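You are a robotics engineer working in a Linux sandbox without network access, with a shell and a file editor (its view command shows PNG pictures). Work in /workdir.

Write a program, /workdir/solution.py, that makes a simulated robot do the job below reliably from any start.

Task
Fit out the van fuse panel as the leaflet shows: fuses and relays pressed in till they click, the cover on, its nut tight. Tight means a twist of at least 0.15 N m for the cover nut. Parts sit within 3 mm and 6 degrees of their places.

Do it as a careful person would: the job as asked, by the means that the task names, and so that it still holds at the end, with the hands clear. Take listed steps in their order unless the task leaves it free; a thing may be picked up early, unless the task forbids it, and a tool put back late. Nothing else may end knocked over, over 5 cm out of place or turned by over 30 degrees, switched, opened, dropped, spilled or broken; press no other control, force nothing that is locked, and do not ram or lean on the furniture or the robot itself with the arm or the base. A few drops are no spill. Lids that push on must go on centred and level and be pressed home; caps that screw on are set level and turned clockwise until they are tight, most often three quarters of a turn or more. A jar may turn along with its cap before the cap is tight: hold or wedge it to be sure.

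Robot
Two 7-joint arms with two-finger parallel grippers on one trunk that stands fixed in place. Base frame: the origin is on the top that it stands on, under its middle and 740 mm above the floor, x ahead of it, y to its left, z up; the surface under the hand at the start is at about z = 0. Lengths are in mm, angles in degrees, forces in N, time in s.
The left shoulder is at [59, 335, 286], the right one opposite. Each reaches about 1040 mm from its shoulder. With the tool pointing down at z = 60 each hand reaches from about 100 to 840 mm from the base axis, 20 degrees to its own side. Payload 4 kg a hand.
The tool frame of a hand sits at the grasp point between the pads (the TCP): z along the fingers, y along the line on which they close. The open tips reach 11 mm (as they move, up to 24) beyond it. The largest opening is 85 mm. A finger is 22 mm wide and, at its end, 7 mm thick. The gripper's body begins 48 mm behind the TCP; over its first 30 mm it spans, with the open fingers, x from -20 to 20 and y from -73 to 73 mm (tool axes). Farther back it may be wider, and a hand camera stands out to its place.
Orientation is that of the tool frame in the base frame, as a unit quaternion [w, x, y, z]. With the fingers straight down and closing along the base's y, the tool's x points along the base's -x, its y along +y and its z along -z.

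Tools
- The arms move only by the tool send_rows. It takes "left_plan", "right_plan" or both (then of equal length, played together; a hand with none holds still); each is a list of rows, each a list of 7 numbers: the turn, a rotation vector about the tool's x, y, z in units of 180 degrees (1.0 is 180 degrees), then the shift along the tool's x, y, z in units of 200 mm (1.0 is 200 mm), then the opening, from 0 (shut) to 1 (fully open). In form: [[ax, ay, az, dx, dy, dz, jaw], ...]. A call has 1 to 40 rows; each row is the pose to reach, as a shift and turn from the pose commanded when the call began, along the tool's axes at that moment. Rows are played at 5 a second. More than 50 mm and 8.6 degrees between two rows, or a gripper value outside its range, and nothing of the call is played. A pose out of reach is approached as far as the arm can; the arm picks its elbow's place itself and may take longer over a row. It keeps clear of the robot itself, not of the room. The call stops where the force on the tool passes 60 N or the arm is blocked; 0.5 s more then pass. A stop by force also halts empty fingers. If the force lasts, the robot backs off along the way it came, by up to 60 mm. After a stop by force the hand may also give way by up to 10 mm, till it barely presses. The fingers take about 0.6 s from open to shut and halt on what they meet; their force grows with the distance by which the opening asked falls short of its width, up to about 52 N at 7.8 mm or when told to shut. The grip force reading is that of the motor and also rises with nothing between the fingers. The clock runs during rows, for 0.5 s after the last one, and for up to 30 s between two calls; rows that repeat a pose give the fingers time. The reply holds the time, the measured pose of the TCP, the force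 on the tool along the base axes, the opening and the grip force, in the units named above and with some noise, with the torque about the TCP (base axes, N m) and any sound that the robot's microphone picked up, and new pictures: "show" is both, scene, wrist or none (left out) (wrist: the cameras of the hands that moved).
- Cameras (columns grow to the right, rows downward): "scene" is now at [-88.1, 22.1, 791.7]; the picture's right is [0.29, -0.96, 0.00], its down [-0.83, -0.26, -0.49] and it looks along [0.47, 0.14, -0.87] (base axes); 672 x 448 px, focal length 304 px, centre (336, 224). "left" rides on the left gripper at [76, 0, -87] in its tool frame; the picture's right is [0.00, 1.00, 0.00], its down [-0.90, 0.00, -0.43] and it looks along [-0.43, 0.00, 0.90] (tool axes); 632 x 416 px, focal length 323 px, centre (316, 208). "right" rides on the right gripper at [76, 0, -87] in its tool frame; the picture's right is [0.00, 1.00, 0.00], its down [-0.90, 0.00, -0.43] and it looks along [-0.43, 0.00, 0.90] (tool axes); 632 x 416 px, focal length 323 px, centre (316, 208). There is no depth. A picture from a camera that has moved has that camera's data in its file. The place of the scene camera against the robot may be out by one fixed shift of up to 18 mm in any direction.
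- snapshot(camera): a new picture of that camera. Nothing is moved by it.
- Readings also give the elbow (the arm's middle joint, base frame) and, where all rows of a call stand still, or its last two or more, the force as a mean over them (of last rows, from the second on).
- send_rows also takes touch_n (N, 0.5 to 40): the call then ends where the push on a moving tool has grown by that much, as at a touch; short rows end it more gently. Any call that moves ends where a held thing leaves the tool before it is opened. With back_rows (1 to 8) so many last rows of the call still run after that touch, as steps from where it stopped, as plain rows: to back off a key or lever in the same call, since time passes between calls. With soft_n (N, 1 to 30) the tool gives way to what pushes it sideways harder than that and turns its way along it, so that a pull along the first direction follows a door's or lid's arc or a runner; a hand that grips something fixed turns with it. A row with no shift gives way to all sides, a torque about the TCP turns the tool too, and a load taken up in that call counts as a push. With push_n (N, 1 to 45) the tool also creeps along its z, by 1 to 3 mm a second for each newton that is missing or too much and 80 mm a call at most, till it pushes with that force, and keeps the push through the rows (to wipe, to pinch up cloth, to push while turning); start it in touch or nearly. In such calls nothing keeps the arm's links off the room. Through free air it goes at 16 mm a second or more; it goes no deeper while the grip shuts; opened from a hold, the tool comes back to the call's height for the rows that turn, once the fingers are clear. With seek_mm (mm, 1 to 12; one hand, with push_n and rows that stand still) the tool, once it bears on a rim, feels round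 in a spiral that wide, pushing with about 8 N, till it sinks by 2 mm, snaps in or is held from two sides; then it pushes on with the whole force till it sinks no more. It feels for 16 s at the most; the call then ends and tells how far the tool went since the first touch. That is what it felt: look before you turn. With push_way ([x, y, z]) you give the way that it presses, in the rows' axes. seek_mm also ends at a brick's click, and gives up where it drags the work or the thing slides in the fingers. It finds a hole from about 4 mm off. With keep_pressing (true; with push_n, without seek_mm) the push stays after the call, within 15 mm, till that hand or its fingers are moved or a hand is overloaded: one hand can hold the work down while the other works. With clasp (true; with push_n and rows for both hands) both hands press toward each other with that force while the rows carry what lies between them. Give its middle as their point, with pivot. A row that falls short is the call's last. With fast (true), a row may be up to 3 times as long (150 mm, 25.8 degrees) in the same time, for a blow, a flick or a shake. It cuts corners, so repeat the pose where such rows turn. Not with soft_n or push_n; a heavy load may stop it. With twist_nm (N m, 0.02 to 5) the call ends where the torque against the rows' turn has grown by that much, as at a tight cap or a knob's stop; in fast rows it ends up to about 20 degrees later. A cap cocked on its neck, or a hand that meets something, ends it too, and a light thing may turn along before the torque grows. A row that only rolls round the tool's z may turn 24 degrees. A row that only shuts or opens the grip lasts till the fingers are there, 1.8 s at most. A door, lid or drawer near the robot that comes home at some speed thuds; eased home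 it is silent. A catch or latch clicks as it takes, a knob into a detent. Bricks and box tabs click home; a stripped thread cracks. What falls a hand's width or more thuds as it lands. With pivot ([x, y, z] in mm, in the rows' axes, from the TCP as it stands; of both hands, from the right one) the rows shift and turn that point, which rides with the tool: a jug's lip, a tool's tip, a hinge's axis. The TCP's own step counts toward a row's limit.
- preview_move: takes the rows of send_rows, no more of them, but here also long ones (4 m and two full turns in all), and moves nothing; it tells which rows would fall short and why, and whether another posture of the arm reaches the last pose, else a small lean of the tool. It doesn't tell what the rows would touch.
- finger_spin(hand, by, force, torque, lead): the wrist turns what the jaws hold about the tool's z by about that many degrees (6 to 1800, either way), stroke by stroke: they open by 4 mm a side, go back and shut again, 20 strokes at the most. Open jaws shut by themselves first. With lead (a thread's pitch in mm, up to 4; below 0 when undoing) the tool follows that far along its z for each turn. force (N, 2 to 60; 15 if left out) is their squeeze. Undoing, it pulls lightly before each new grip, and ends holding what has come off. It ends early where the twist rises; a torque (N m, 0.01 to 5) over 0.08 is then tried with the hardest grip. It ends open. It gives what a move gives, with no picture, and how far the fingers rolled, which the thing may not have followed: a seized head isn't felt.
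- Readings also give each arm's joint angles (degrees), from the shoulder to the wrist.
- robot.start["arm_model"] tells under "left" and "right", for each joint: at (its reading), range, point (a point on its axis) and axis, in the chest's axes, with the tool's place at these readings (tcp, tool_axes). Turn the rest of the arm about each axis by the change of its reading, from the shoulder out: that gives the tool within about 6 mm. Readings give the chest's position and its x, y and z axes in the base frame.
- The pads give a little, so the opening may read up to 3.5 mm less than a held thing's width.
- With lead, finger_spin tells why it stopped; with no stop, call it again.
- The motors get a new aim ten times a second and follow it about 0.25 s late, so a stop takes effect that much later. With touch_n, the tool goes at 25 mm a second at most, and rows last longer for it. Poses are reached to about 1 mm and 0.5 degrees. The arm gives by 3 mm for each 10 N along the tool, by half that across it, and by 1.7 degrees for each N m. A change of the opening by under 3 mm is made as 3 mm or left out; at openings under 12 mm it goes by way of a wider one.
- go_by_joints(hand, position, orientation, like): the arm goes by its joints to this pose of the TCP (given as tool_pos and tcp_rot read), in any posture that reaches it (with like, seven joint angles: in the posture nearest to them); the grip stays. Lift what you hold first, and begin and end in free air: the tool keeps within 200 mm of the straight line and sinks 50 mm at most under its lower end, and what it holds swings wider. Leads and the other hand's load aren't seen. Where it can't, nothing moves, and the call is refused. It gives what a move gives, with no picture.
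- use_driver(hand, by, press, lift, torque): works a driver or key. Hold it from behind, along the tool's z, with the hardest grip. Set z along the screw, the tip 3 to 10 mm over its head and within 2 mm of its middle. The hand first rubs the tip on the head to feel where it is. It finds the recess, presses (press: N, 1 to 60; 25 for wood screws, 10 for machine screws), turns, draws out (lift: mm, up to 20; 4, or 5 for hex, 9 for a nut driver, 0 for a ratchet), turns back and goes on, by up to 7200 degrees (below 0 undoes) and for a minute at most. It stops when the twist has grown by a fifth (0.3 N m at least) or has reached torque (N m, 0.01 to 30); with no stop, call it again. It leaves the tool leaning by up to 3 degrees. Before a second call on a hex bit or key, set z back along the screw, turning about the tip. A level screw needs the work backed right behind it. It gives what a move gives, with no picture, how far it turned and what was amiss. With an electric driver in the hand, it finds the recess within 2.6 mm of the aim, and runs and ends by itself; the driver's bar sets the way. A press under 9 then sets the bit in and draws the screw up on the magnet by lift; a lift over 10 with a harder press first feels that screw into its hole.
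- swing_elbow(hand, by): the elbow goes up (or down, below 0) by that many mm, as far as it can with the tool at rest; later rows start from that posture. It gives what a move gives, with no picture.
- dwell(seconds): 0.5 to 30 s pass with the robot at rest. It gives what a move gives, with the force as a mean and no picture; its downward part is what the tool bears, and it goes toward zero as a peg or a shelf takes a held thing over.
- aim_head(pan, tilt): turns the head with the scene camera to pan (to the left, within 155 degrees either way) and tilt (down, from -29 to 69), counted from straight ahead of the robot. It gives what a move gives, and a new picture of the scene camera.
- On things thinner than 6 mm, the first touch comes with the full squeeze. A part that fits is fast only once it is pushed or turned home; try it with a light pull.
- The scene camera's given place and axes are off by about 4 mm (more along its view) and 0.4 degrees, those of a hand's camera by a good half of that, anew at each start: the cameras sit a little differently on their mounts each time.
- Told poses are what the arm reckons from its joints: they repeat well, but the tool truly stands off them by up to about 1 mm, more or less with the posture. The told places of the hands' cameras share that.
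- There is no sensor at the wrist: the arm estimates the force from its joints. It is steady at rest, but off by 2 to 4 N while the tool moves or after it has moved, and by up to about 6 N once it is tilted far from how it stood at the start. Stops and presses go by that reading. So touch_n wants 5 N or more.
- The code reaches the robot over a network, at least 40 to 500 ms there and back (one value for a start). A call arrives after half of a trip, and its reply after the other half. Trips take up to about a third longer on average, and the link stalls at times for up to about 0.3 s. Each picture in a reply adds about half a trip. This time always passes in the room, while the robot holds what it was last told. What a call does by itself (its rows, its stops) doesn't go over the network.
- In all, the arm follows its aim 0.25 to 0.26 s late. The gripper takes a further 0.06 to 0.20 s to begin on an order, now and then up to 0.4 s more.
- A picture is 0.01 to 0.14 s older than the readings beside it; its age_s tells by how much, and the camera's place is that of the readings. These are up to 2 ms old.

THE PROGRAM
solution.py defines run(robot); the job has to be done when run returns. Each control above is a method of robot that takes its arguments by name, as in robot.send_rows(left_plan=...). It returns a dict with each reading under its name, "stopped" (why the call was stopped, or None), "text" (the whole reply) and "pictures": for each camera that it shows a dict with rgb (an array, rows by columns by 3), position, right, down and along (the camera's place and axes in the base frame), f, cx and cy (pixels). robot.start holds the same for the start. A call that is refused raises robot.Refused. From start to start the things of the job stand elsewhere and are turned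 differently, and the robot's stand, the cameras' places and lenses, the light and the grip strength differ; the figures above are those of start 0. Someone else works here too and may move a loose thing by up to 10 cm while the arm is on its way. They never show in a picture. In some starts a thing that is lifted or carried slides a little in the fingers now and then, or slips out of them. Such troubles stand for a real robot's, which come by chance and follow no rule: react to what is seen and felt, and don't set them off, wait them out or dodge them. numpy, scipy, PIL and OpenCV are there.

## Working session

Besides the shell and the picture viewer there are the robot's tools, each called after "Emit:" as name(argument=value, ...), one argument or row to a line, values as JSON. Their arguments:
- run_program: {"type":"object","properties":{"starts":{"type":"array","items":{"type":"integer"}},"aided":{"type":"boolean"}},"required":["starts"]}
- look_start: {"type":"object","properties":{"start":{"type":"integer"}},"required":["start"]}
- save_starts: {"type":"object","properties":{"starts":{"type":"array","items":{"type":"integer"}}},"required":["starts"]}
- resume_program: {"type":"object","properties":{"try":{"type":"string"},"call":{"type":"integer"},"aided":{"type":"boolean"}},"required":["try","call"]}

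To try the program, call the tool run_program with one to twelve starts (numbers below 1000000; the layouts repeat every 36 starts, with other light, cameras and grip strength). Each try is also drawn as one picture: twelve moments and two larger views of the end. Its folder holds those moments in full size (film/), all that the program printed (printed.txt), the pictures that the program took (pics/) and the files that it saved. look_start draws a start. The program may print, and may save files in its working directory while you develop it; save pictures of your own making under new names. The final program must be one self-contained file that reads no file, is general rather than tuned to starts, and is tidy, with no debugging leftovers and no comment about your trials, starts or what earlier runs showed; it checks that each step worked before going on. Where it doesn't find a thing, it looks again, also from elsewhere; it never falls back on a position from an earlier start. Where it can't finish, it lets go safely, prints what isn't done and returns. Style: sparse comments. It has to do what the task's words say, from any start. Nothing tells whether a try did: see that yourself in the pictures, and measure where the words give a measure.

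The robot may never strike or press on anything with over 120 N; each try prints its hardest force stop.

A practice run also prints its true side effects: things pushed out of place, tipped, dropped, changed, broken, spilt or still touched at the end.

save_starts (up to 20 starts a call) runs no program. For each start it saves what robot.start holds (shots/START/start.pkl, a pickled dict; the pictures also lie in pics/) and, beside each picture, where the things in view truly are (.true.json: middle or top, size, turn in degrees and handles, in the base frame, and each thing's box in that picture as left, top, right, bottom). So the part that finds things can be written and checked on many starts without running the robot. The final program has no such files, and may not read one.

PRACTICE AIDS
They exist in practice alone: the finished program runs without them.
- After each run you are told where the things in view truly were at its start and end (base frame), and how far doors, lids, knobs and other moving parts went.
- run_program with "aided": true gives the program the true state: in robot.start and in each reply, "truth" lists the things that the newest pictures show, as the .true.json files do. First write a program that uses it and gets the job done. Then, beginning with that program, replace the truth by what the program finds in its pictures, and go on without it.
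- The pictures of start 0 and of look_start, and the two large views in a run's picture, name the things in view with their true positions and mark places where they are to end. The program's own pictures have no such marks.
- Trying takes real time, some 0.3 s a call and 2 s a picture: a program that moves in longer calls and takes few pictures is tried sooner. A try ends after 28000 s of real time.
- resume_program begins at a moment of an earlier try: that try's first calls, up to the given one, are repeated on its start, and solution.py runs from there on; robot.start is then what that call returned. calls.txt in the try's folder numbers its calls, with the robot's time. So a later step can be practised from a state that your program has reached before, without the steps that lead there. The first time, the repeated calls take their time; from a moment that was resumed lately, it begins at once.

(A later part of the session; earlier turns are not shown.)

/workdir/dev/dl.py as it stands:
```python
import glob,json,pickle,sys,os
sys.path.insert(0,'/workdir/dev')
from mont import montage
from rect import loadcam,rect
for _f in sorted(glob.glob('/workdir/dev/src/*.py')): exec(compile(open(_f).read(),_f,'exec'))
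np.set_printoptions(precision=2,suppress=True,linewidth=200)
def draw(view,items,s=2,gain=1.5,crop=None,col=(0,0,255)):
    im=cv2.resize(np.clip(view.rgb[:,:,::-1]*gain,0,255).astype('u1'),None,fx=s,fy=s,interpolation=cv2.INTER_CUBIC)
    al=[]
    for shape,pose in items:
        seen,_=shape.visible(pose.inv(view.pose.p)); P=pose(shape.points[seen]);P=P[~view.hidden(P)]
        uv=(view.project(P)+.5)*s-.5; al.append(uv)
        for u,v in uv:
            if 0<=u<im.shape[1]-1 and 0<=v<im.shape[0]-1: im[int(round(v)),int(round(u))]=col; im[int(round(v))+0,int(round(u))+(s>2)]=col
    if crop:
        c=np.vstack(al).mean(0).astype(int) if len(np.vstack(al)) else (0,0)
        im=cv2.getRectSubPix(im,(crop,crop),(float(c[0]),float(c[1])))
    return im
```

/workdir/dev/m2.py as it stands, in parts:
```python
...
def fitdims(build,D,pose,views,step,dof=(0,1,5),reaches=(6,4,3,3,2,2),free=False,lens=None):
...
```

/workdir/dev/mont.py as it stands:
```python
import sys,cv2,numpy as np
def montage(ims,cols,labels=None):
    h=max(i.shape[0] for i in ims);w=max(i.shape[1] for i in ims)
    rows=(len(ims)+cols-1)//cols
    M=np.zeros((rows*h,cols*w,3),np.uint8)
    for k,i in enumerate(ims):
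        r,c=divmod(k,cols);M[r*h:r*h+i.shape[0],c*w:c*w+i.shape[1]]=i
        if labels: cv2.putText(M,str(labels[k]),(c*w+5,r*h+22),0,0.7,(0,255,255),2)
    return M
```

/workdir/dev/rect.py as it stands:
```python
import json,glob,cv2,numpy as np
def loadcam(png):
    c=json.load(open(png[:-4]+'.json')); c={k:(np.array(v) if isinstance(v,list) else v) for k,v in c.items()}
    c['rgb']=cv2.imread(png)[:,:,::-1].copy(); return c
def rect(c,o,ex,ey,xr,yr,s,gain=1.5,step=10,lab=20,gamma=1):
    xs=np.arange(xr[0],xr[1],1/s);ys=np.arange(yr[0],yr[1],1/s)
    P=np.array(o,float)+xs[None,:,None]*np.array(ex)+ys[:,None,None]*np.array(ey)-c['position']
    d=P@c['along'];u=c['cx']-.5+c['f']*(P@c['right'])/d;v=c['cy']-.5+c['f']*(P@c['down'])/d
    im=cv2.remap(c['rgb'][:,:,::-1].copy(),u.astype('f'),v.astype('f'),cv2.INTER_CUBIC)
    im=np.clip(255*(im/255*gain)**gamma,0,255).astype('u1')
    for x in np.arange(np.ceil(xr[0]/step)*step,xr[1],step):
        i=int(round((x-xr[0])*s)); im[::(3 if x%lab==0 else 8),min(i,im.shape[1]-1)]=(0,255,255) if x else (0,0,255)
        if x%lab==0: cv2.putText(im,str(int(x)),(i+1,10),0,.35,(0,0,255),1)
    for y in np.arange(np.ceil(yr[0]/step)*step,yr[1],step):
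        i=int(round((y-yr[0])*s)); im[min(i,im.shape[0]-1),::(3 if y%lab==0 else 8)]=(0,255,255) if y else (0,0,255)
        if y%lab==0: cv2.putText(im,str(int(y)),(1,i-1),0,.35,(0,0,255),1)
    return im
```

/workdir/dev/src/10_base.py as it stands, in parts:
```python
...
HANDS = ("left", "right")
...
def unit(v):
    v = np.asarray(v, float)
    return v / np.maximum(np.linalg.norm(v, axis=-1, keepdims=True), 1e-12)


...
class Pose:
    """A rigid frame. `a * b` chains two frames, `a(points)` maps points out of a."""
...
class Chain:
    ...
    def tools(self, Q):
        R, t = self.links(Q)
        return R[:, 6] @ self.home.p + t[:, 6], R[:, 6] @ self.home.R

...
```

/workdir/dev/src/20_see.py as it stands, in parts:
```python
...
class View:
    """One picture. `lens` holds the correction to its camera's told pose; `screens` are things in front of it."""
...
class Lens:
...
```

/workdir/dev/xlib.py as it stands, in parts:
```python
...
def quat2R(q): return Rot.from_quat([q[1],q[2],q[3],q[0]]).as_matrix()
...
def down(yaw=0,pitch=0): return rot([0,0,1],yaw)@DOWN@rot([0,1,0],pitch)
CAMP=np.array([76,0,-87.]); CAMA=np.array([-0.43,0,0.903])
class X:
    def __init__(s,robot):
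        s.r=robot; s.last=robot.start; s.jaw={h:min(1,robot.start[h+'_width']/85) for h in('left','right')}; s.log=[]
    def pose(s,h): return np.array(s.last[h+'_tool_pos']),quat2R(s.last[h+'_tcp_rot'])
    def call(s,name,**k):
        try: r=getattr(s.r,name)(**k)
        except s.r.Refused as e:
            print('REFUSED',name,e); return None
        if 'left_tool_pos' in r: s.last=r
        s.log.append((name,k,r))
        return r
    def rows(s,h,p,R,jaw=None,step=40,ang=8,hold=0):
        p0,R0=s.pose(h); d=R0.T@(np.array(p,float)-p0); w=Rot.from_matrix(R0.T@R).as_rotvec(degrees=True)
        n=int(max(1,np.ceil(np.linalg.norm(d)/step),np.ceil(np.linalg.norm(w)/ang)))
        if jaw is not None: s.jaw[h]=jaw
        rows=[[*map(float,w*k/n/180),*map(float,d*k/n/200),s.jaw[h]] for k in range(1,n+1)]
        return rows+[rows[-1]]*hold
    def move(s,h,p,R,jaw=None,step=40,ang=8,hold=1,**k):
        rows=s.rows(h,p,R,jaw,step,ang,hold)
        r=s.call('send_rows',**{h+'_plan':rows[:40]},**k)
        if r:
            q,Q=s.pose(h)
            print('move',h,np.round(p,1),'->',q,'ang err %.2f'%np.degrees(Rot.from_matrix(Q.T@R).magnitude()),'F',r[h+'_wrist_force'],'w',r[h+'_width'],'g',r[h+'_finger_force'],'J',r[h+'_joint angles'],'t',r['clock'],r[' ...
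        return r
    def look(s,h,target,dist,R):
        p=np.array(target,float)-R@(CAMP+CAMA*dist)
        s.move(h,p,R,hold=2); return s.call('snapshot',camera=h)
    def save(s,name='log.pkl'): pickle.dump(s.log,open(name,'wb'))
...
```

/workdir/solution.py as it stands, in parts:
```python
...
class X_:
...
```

View /workdir/view/a.png

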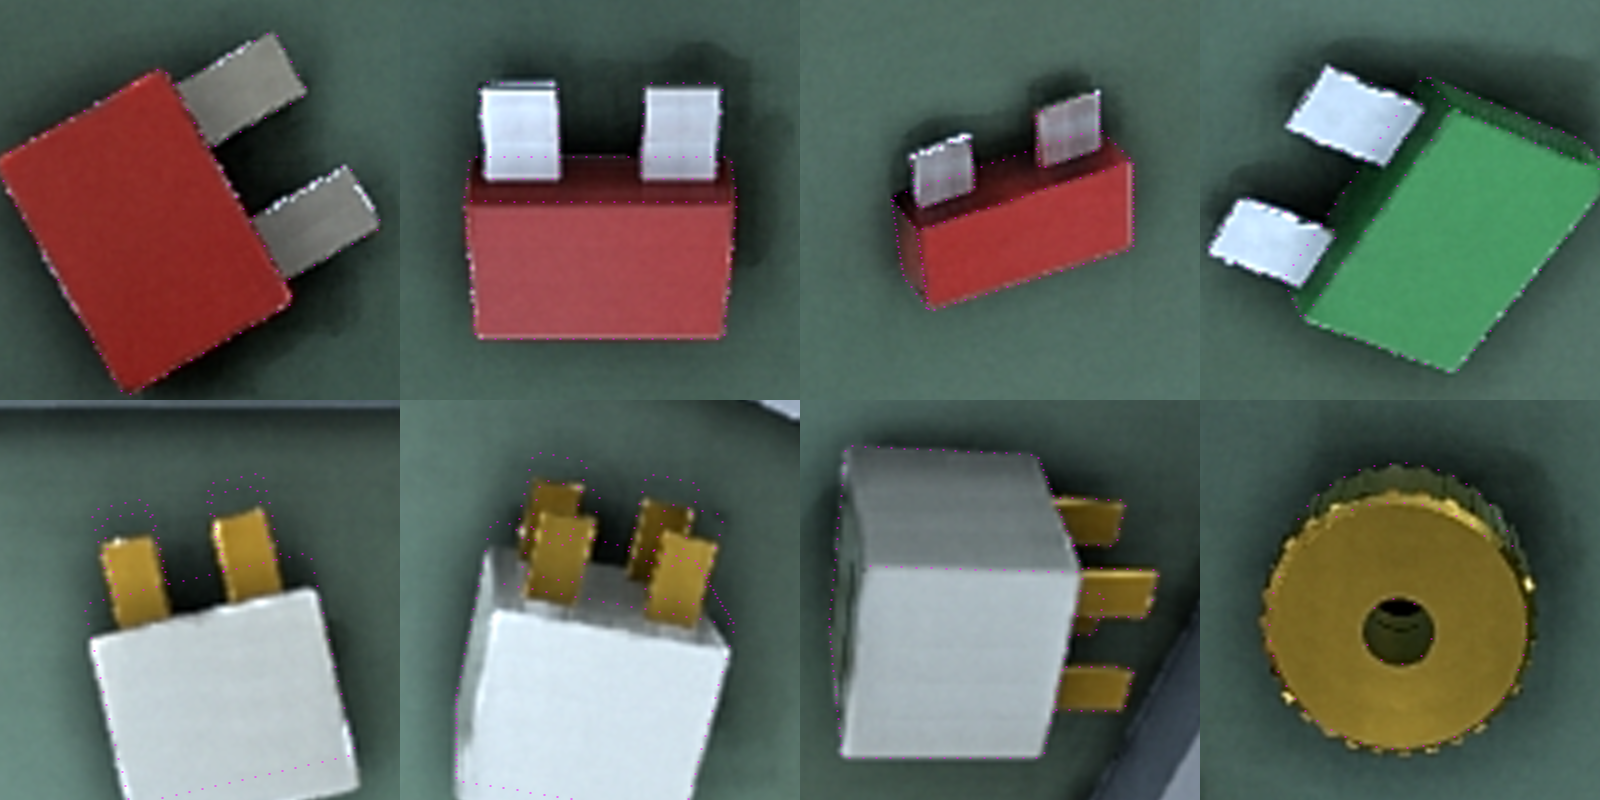

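```bash
cd /workdir/dev; cat > m3.py <<'E'
import sys;sys.path.insert(0,'/workdir/dev')
from m2 import *
from xlib import quat2R
log=pickle.load(open('/workdir/runs/005_start3/log.pkl','rb'))
snaps=[r for n,k,r in log if n=='snapshot' and k['camera']=='left']
print(list(snaps[0].keys()))
prev=None;views=[];tools=[]
for n,k,r in log:
    if r and 'left_tool_pos' in r: prev=r
    if n=='snapshot' and k['camera']=='left':
        v=View(r['pictures']['left'],LL);T=Pose(prev['left_tool_pos'],quat2R(prev['left_tcp_rot']));views.append(v);tools.append(T)
        m=T.inv*v.told;print(m.p,np.degrees(m.rotvec),prev['left_width'])
def pads(d):
    e=[];h=42.6
    for s in(-1,1):
        P=lambda x,y,z:np.array([x,s*(h+y),z])
        e+=[(P(d['xf'],0,-12),P(d['xf'],0,6)),(P(-6,0,d['t']),P(6,0,d['t'])),(P(d['xn'],d['g0'],d['b']+1),P(d['xn'],d['g0'],6)),(P(d['xn'],d['g1'],d['b']+1),P(d['xn'],d['g1'],6)),
            (P(d['xn'],2,d['b']),P(d['xn'],6,d['b'])),(P(d['xn']-1,2,d['c']),P(d['xn']-1,5.5,d['c']))]
    return [(a,b,unit([1,0,-1]),unit([-1,0,1])) for a,b in e],[]
ims=fitdims(pads,dict(xf=-11,xn=11,t=11.5,g0=1.3,g1=6.4,b=-25.5,c=10.5),tools[:2],views[:2],1,dof=(),reaches=(4,3,3,2,2))
ims=fitdims(pads,dict(xf=-11,xn=11,t=11.5,g0=1.3,g1=6.4,b=-25.5,c=10.5),tools[:2],views[:2],1,dof=(0,1,),reaches=(4,3,3,2,2))
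E
python3 m3.py
```

```text
['stopped', 'text', 'taken', 'pictures']
[ 74.73   1.13 -87.1 ] [-20.14 -20.04  88.44] 85.2
[ 76.07   1.1  -86.36] [-20.1  -19.99  88.42] 85.2
[ 75.8    0.72 -86.49] [-19.98 -19.93  88.45] 85.2
[ 76.37   0.7  -86.38] [-19.95 -19.89  88.4 ] 85.2
[ 76.82  -0.13 -86.68] [-19.97 -19.95  88.39] 85.2
[ 76.96  -0.16 -86.55] [-19.93 -20.02  88.47] 85.2
[ 76.89   0.21 -86.73] [-19.95 -20.03  88.5 ] 85.2
{'xf': -9.1, 'xn': 32.01, 't': 14.2, 'g0': -12.85, 'g1': -10.65, 'b': -43.95, 'c': -20.17} [356.8  27.   43.4] 179.6 0.0
{'xf': -11.01, 'xn': 9.7, 't': 11.59, 'g0': 2.37, 'g1': 7.56, 'b': -24.99, 'c': 11.22} [357.58  28.3   43.4 ] 179.6 0.06
```

```bash
cd /workdir/dev; python3 - <<'E'
exec(open('/workdir/dev/dl.py').read())
from xlib import quat2R
for h in HANDS:
  rows=[]
  for run in ('004','005','006','008'):
    log=pickle.load(open(f'/workdir/runs/{run}_start3/log.pkl','rb'));prev=None
    for n,k,r in log:
        if r and 'left_tool_pos' in r: prev=r
        if n=='snapshot' and k['camera']==h:
            v=View(r['pictures'][h],Lens());T=Pose(prev[h+'_tool_pos'],quat2R(prev[h+'_tcp_rot']))
            rows.append((T,v.told,prev[h+'_joint angles']))
  A=np.vstack([np.c_[T.R,np.eye(3)] for T,c,q in rows]);b=np.concatenate([c.p-T.p for T,c,q in rows])
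  x=np.linalg.lstsq(A,b,rcond=None)[0];r=(b-A@x).reshape(-1,3);print(h,x,r.std(0),len(rows))
  print(np.degrees(np.array([(T.inv*c).rotvec for T,c,q in rows])).mean(0),np.degrees(np.array([(T.inv*c).rotvec for T,c,q in rows])).std(0))
  print(np.c_[r,[q for _,_,q in rows]][:14].round(1))
E
```

```text
left [ 75.65   0.02 -86.88   0.79   0.79  -0.38] [0.14 0.18 0.18] 23
[-20.02 -19.99  88.42] [0.07 0.05 0.05]
[[   0.2    0.1   -0.1   73.1   13.1   -8.1  103.5   41.6   60.4   85.5]
 [  -0.3   -0.2    0.    48.6   15.5   -0.8  109.6   42.4   35.5  106.9]
 [   0.     0.3    0.1   60.3   27.1   -1.5   91.8   41.1   46.8  100.2]
 [   0.1    0.1    0.4   65.6   35.4   -2.9   78.9   40.5   54.1   98. ]
 [   0.2   -0.1    0.5   54.2   42.7  -11.1   73.8   28.9   55.5  110.7]
 [  -0.     0.     0.2   35.6   26.   -11.4  105.2   29.2   36.8  120.3]
 [  -0.1   -0.4   -0.1   37.6   -0.9  -22.5  134.5  -28.3   27.2   52.9]
 [   0.1    0.1    0.1   90.1   21.6  -11.2  118.3   37.2   51.8 -127. ]
 [  -0.1   -0.2   -0.1  101.7   30.7    0.   138.    57.5   29.6 -156.7]
 [   0.     0.1   -0.    78.1   39.6  -29.2  120.9   61.6   50.4 -154.6]
 [   0.1    0.1   -0.1   77.8   44.9  -29.   105.9   57.4   55.9 -143.5]
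 [   0.1    0.3    0.2   25.5   50.7  -16.4   89.5   -2.7   61.1  143. ]
 [   0.    -0.    -0.2   33.8   31.8  -15.6  128.7   39.     7.1  155.9]
 [  -0.2   -0.3   -0.    24.2   25.2  -21.1  145.2   56.1    7.9  141.5]]
right [ 75.66   0.21 -86.91   0.37  -0.6    0.31] [0.21 0.33 0.12] 26
[-20.02 -19.99  88.39] [0.08 0.11 0.1 ]
[[  -0.2   -0.2    0.1  -42.3   54.5  -68.5  127.9   43.6   64.7  121.5]
 [   0.2    0.3    0.   -50.7   54.7  -85.8  144.9   62.1   59.4  121.6]
 [   0.1    0.2    0.   -51.3   54.7  -86.3  145.    62.1   59.5  125.5]
 [   0.1    0.1   -0.1  -37.   103.9 -130.8  142.9   54.   116.1  175.7]
 [   0.3    0.     0.   -19.1   64.1  -89.8   95.5   43.5  101.3  122.8]
 [   0.3   -0.2    0.2  -27.6   63.2  -89.2  129.1   68.9   72.7  102.1]
 [   0.     0.4    0.1  -36.8   49.2  -73.7  129.3   68.9   63.2   29.2]
 [  -0.2   -0.1   -0.    68.3  -11.    60.6   97.5    9.7   87.9  171.3]
 [  -0.2   -0.1   -0.    68.3  -11.    60.6   97.5    9.7   87.9  171.3]
 [  -0.2   -0.1   -0.    68.3  -11.    60.6   97.5    9.7   87.9  171.3]
 [  -0.2   -0.1   -0.    68.3  -11.    60.6   97.5    9.7   87.9  171.3]
 [  -0.2   -0.1   -0.    68.3  -11.    60.6   97.5    9.7   87.9  171.3]
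 [  -0.2   -0.1   -0.    68.3  -11.    60.6   97.5    9.7   87.9  171.3]
 [  -0.2   -0.1   -0.    68.3  -11.    60.6   97.5    9.7   87.9  171.3]]
```

```bash
cd /workdir; cat > dev/x6.py <<'E'
def run(robot):
    x=X_(robot); np.set_printoptions(precision=2,suppress=True,linewidth=200)
    x.move('right',[400,-450,350],down(0))
    x.move('left',[290,90,80],down(0),jaw=0,hold=3)
    def st(d,n=1,hold=1,w=(0,0,0),**k):
        p0,R0=x.pose('left')
        rows=[[*(np.array(w)*(i+1)/n/180),*(np.array(d)*(i+1)/n/200),0] for i in range(n)];rows+=[rows[-1]]*hold
        r=x.call('send_rows',left_plan=[[float(v) for v in a] for a in rows],**k);p,R=x.pose('left')
        print(d,w,'->',R0.T@(p-p0),np.degrees(Rot.from_matrix(R0.T@R).as_rotvec()),'pos',p,'F',r['left_wrist_force'],r.get('left_mean force'),r['stopped'],r['clock']);return r
    for i in range(3): st([0,0,0])
    for d in ([0,.3,0],[0,.3,0],[0,.3,0],[0,-.3,0],[0,-.3,0],[0,-.3,0],[0,1,0],[0,-1,0],[.5,0,0],[-.5,0,0],[0,0,.5],[0,0,-.5],[0,0,10],[0,0,0],[0,0,-10],[0,0,0]): st(d)
    st([0,0,0],w=(0,0,.5));st([0,0,0],w=(0,0,-.5))
    st([0,0,45],3)
    r=st([0,0,20],20,touch_n=6);print(r['text'])
    st([0,0,0]);st([0,0,-2]);st([0,0,-2])
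    st([0,0,8],8,push_n=10,hold=0);st([0,0,0],push_n=10,hold=5);st([0,0,0],push_n=20,hold=5);st([0,0,0],push_n=30,hold=5);st([0,0,0]);st([0,0,-10])
    x.move('left',[290,90,130],down(0));x.move('left',[195,35,130],down(0));x.move('left',[195,35,65],down(0))
    st([0,0,15],20,touch_n=6);st([0,0,0],push_n=10,hold=6);st([0,0,0],push_n=20,hold=6);st([0,0,-70],3)
    x.move('left',[195,-50,125],down(0));st([0,0,30],30,touch_n=6);st([0,0,0],push_n=10,hold=6);st([0,0,-30],3)
E
(sed 's/class X:/class X_:/' dev/xlib.py; cat dev/src/10_base.py dev/x6.py) > solution.py
```

```text
(no output)
```

Emit:
run_program(
  starts=[3],
  aided=true,
)

```text
start 3: the program ran to its end; ended at 70 s after 45 calls; force stops 0; side effects: none; picture: runs/009_start3/film.png
truly, at the start (base frame, mm): fuse cover middle [336.0, -214.0, 18.0], turned 110.0 degrees; green fuse middle [293.0, 184.0, 5.0], turned -173.0 degrees; yellow fuse middle [69.0, -61.0, 5.0], turned 3.0 degrees; orange fuse middle [407.0, 178.0, 5.0], turned 135.0 degrees; red fuse middle [326.0, 27.0, 5.0], turned 119.0 degrees; blue fuse middle [392.0, 24.0, 5.0], turned -134.0 degrees; plug-in relay middle [221.0, -321.0, 14.0], turned -167.0 degrees; cover nut middle [227.0, 182.0, 7.0], turned -46.0 degrees; leaflet middle [581.0, -92.0, 133.0], turned -97.0 degrees; brown fuse middle [160.0, 300.0, 20.0], turned -90.0 degrees; relay holder middle [160.0, -310.0, 8.0], turned -90.0 degrees; fuse holder middle [160.0, 300.0, 8.0], turned -90.0 degrees
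truly, at the end (base frame, mm): fuse cover middle [336.0, -214.0, 18.0], turned 110.0 degrees; green fuse middle [293.0, 184.0, 5.0], turned -173.0 degrees; yellow fuse middle [69.0, -61.0, 5.0], turned 3.0 degrees; orange fuse middle [407.0, 178.0, 5.0], turned 135.0 degrees; red fuse middle [326.0, 27.0, 5.0], turned 119.0 degrees; blue fuse middle [392.0, 24.0, 5.0], turned -134.0 degrees; plug-in relay middle [221.0, -321.0, 14.0], turned -167.0 degrees; cover nut middle [227.0, 182.0, 7.0], turned -46.0 degrees; relay holder middle [160.0, -310.0, 8.0], turned -90.0 degrees; brown fuse middle [160.0, 300.0, 20.0], turned -90.0 degrees; fuse holder middle [160.0, 300.0, 8.0], turned -90.0 degrees; leaflet middle [581.0, -92.0, 133.0], turned -97.0 degrees
.2] None None 35.4
[0, 0, 8] (0, 0, 0) -> [-0.59 -0.32  4.1 ] [0. 0. 0.] pos [289.9  91.   23.7] F [-2.3, 2.7, 13.1] None None 37.6
[0, 0, 0] (0, 0, 0) -> [0. 0. 0.] [0. 0. 0.] pos [289.9  91.   23.7] F [-2.0, 2.6, 10.7] [-1.94, 2.44, 10.58] None 39.5
[0, 0, 0] (0, 0, 0) -> [0. 0. 0.] [0. 0. 0.] pos [289.9  91.   23.7] F [-3.0, 3.6, 18.7] [-2.95, 3.61, 18.7] None 41.3
[0, 0, 0] (0, 0, 0) -> [0. 0. 0.] [0. 0. 0.] pos [289.9  91.   23.7] F [-4.2, 5.2, 31.4] [-4.15, 5.04, 29.27] None 43.1
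[0, 0, 0] (0, 0, 0) -> [ 0.  -0.1 -0. ] [0. 0. 0.] pos [289.9  90.9  23.7] F [-4.2, 5.3, 31.5] [-4.35, 5.33, 31.43] None 44.2
[0, 0, -10] (0, 0, 0) -> [-0.   0.  -0.1] [0. 0. 0.] pos [289.9  90.9  23.8] F [-1.1, 1.9, 5.5] None None 45.2
move left [290  90 130] -> [290.   89.9 128.5] ang err 0.26 F [0.6, -1.1, -0.5] w 0.0 g 44.5 J [29.7, 20.5, -20.4, 122.0, 10.9, 39.1, 122.6] t 46.7 None
move left [195  35 130] -> [195.2  35.7 129.4] ang err 0.11 F [0.4, 1.4, -0.5] w 0.0 g 44.6 J [48.7, 19.5, -20.6, 123.3, 11.0, 38.8, 103.2] t 48.1 None
move left [195  35  65] -> [194.2  35.1  65. ] ang err 0.11 F [0.6, -0.5, -0.2] w 0.0 g 44.9 J [53.2, 28.5, -16.0, 127.6, 17.7, 26.0, 96.6] t 49.4 None
[0, 0, 15] (0, 0, 0) -> [-0.89 -0.4   7.  ] [0. 0. 0.] pos [195.1  34.7  58. ] F [0.1, 1.2, -0.2] None stopped in row 14 (left hand): the force on the tool changed by as much as was asked; the commanded pose now lies on the row's line, as far along as the tool got 52.8
[0, 0, 0] (0, 0, 0) -> [0.  0.  0.1] [0. 0. 0.] pos [195.1  34.7  57.9] F [-0.9, 3.2, 10.2] [-0.68, 3.14, 9.6] None 54.8
[0, 0, 0] (0, 0, 0) -> [0. 0. 0.] [ 0.11 -0.   -0.  ] pos [195.1  34.7  57.9] F [-1.4, 5.0, 20.8] [-1.42, 4.91, 19.53] None 56.9
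[0, 0, -70] (0, 0, 0) -> [  0.17   0.27 -62.7 ] [-0.11  0.    0.  ] pos [194.8  35.1 120.6] F [-0.5, 0.8, 0.8] None None 58.3
move left [195 -50 125] -> [194.6 -50.9 124.3] ang err 0.11 F [0.1, 1.4, 0.1] w 0.0 g 45.0 J [54.7, 28.6, -21.9, 109.4, 14.9, 44.7, 95.2] t 59.8 None
[0, 0, 30] (0, 0, 0) -> [-0.46  0.4  22.3 ] [0. 0. 0.] pos [195.1 -50.5 102. ] F [0.0, 0.4, 0.9] None stopped in row 27 (left hand): the force on the tool changed by as much as was asked; the commanded pose now lies on the row's line, as far along as the tool got 65.8
[0, 0, 0] (0, 0, 0) -> [-0.1  0.1  0. ] [ 0.11  0.46 -0.  ] pos [195.2 -50.4 102. ] F [-1.2, 2.6, 9.3] [-1.09, 2.67, 9.53] None 67.9
[0, 0, -30] (0, 0, 0) -> [  0.05   0.15 -25.6 ] [0. 0. 0.] pos [195.3 -50.2 127.6] F [0.0, 0.7, -0.4] None None 69.3
```

```bash
cd /workdir; head -24 runs/009_start3/printed.txt | cut -c1-150
```

```text
move right [ 400 -450  350] -> [ 400.2 -450.4  349.7] ang err 0.20 F [0.9, 0.7, 0.0] w 85.2 g 0.0 J [-75.9, 22.3, -79.6, 89.9, 21.8, 86.1, 175.5] t 2.
move left [290  90  80] -> [289.7  90.9  80.4] ang err 0.28 F [0.0, 0.4, 0.4] w 0.0 g 45.0 J [35.8, 26.4, -13.5, 125.4, 12.7, 29.5, 121.0] t 5.3 None
[0, 0, 0] (0, 0, 0) -> [-0.1 -0.1 -0. ] [0. 0. 0.] pos [289.8  90.8  80.4] F [0.1, 0.5, 0.3] [0.03, 0.57, 0.36] None 6.3
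[0, 0, 0] (0, 0, 0) -> [0. 0. 0.] [0. 0. 0.] pos [289.8  90.8  80.4] F [0.0, 0.7, 0.2] [0.03, 0.59, 0.38] None 7.4
[0, 0, 0] (0, 0, 0) -> [0. 0. 0.] [0. 0. 0.] pos [289.8  90.8  80.4] F [-0.1, 0.6, 0.4] [0.02, 0.6, 0.38] None 8.4
[0, 0.3, 0] (0, 0, 0) -> [0. 0. 0.] [0. 0. 0.] pos [289.8  90.8  80.4] F [0.1, 0.5, 0.5] None None 9.5
[0, 0.3, 0] (0, 0, 0) -> [0. 0. 0.] [0. 0. 0.] pos [289.8  90.8  80.4] F [0.1, 0.6, 0.3] None None 10.5
[0, 0.3, 0] (0, 0, 0) -> [0. 0. 0.] [0. 0. 0.] pos [289.8  90.8  80.4] F [-0.1, 0.6, 0.4] None None 11.6
[0, -0.3, 0] (0, 0, 0) -> [0. 0. 0.] [0. 0. 0.] pos [289.8  90.8  80.4] F [-0.1, 0.7, 0.1] None None 12.6
[0, -0.3, 0] (0, 0, 0) -> [0. 0. 0.] [0. 0. 0.] pos [289.8  90.8  80.4] F [0.0, 0.6, 0.2] None None 13.7
[0, -0.3, 0] (0, 0, 0) -> [0. 0. 0.] [0. 0. 0.] pos [289.8  90.8  80.4] F [0.0, 0.6, 0.3] None None 14.7
[0, 1, 0] (0, 0, 0) -> [0. 0. 0.] [0. 0. 0.] pos [289.8  90.8  80.4] F [-0.1, 0.8, 0.4] None None 15.7
[0, -1, 0] (0, 0, 0) -> [0. 0. 0.] [0. 0. 0.] pos [289.8  90.8  80.4] F [0.1, 0.7, 0.4] None None 16.8
[0.5, 0, 0] (0, 0, 0) -> [0. 0. 0.] [0. 0. 0.] pos [289.8  90.8  80.4] F [-0.1, 0.8, 0.3] None None 17.8
[-0.5, 0, 0] (0, 0, 0) -> [0. 0. 0.] [0. 0. 0.] pos [289.8  90.8  80.4] F [0.2, 0.6, 0.4] None None 18.9
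[0, 0, 0.5] (0, 0, 0) -> [0.  0.3 1.2] [0. 0. 0.] pos [289.8  91.1  79.2] F [0.0, 1.2, -0.5] None None 19.9
[0, 0, -0.5] (0, 0, 0) -> [-0.1 -0.1 -0.1] [0. 0. 0.] pos [289.9  91.   79.3] F [0.0, 1.1, -0.4] None None 21.0
[0, 0, 10] (0, 0, 0) -> [ 0.62 -0.34  9.6 ] [-0.11 -0.    0.  ] pos [289.3  90.7  69.7] F [-0.1, 0.3, 0.5] None None 22.1
[0, 0, 0] (0, 0, 0) -> [-0.1 -0.1 -0.2] [ 0.11  0.   -0.  ] pos [289.4  90.6  69.9] F [-0.1, 0.5, 0.6] [0.14, 0.38, 0.51] None 23.1
[0, 0, -10] (0, 0, 0) -> [ -0.82   0.44 -10.6 ] [0. 0. 0.] pos [290.2  91.   80.5] F [-0.5, 0.6, -0.9] None None 24.2
[0, 0, 0] (0, 0, 0) -> [0.1 0.1 0.2] [0. 0. 0.] pos [290.1  91.1  80.3] F [-0.3, 0.6, -1.0] [-0.5, 0.66, -0.89] None 25.2
[0, 0, 0] (0, 0, 0.5) -> [0. 0. 0.] [ 0.   -0.    0.57] pos [290.1  91.1  80.3] F [-0.6, 0.6, -1.1] None None 26.3
[0, 0, 0] (0, 0, -0.5) -> [ 0.2 -0.4  0.1] [-0.    0.   -0.57] pos [289.9  90.7  80.2] F [-0.9, 0.5, -1.0] None None 27.3
[0, 0, 45] (0, 0, 0) -> [-0.11 -0.18 45.2 ] [0. 0. 0.] pos [290.1  90.7  35. ] F [-0.3, 0.8, -0.3] None None 28.7
```

```bash
cd /workdir; ls -ld --time-style=full-iso runs/00[6-9]*/{solution.py,film.png,log.pkl} 2>/dev/null| cut -c30-; ls -l --time-style=full-iso solution.py dev/x[2-6].py| cut -c30-; sed -n 25,75p runs/009_start3/printed.txt | grep -v '^\(right\|chest\|head\)' | cut -c1-220 | head -22
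```

```text
3864 1970-01-01 00:00:00.000000000 +0000 runs/006_start3/film.png
1469 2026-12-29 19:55:16.795662342 +0000 runs/006_start3/log.pkl
5850 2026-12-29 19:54:04.498714022 +0000 runs/006_start3/solution.py
6129 1970-01-01 00:00:00.000000000 +0000 runs/007_start3/film.png
8007 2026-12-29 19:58:33.675670647 +0000 runs/007_start3/log.pkl
2515 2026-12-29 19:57:51.103368352 +0000 runs/007_start3/solution.py
1930 1970-01-01 00:00:00.000000000 +0000 runs/008_start3/film.png
4449 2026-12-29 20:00:04.655674484 +0000 runs/008_start3/log.pkl
2404 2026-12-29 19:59:28.589896750 +0000 runs/008_start3/solution.py
5681 1970-01-01 00:00:00.000000000 +0000 runs/009_start3/film.png
2147 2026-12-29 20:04:54.395442154 +0000 runs/009_start3/solution.py
0 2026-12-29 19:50:41.039650712 +0000 dev/x2.py
4 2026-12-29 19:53:43.655689084 +0000 dev/x3.py
6 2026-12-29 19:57:24.227667717 +0000 dev/x4.py
5 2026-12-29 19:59:08.218710649 +0000 dev/x5.py
8 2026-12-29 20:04:34.379023447 +0000 dev/x6.py
7 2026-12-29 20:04:34.383685861 +0000 solution.py
[0, 0, 20] (0, 0, 0) -> [-0.28  0.36 10.9 ] [0. 0. 0.] pos [290.4  91.1  24.1] F [-1.8, 0.9, 0.2] None stopped in row 13 (left hand): the force on the tool changed by as much as was asked; the commanded pose now lies on 
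clock: 32.2
left_tool_pos: [290.4, 91.1, 24.1]
left_tcp_rot: [0.001, -0.001, 1.0, 0.002]
left_wrist_force: [-1.8, 0.9, 0.2]
left_torque: [-0.18, -0.15, 0.12]
left_width: 0.0
left_finger_force: 44.8
left_joint angles: [39.2, 35.0, -9.2, 127.7, 17.5, 18.6, 116.6]
left_elbow: [250.0, 182.1, 631.1]
left joints allow a turn about the tool's z of: [110.0, -360.0]
stopped in row 13 (left hand): the force on the tool changed by as much as was asked; the commanded pose now lies on the row's line, as far along as the tool got
[0, 0, 0] (0, 0, 0) -> [-0.1 -0.1 -0. ] [0. 0. 0.] pos [290.5  91.   24.1] F [-1.5, 0.8, 0.2] [-1.48, 0.89, 0.22] None 33.3
[0, 0, -2] (0, 0, 0) -> [ 0.1  -0.09 -1.8 ] [0. 0. 0.] pos [290.4  90.9  25.9] F [-0.5, 0.4, 0.3] None None 34.3
[0, 0, -2] (0, 0, 0) -> [ 1.1   0.41 -1.9 ] [0. 0. 0.] pos [289.3  91.3  27.8] F [-0.3, 0.2, 0.2] None None 35.4
[0, 0, 8] (0, 0, 0) -> [-0.59 -0.32  4.1 ] [0. 0. 0.] pos [289.9  91.   23.7] F [-2.3, 2.7, 13.1] None None 37.6
[0, 0, 0] (0, 0, 0) -> [0. 0. 0.] [0. 0. 0.] pos [289.9  91.   23.7] F [-2.0, 2.6, 10.7] [-1.94, 2.44, 10.58] None 39.5
[0, 0, 0] (0, 0, 0) -> [0. 0. 0.] [0. 0. 0.] pos [289.9  91.   23.7] F [-3.0, 3.6, 18.7] [-2.95, 3.61, 18.7] None 41.3
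[0, 0, 0] (0, 0, 0) -> [0. 0. 0.] [0. 0. 0.] pos [289.9  91.   23.7] F [-4.2, 5.2, 31.4] [-4.15, 5.04, 29.27] None 43.1
[0, 0, 0] (0, 0, 0) -> [ 0.  -0.1 -0. ] [0. 0. 0.] pos [289.9  90.9  23.7] F [-4.2, 5.3, 31.5] [-4.35, 5.33, 31.43] None 44.2
[0, 0, -10] (0, 0, 0) -> [-0.   0.  -0.1] [0. 0. 0.] pos [289.9  90.9  23.8] F [-1.1, 1.9, 5.5] None None 45.2
move left [290  90 130] -> [290.   89.9 128.5] ang err 0.26 F [0.6, -1.1, -0.5] w 0.0 g 44.5 J [29.7, 20.5, -20.4, 122.0, 10.9, 39.1, 122.6] t 46.7 None
```

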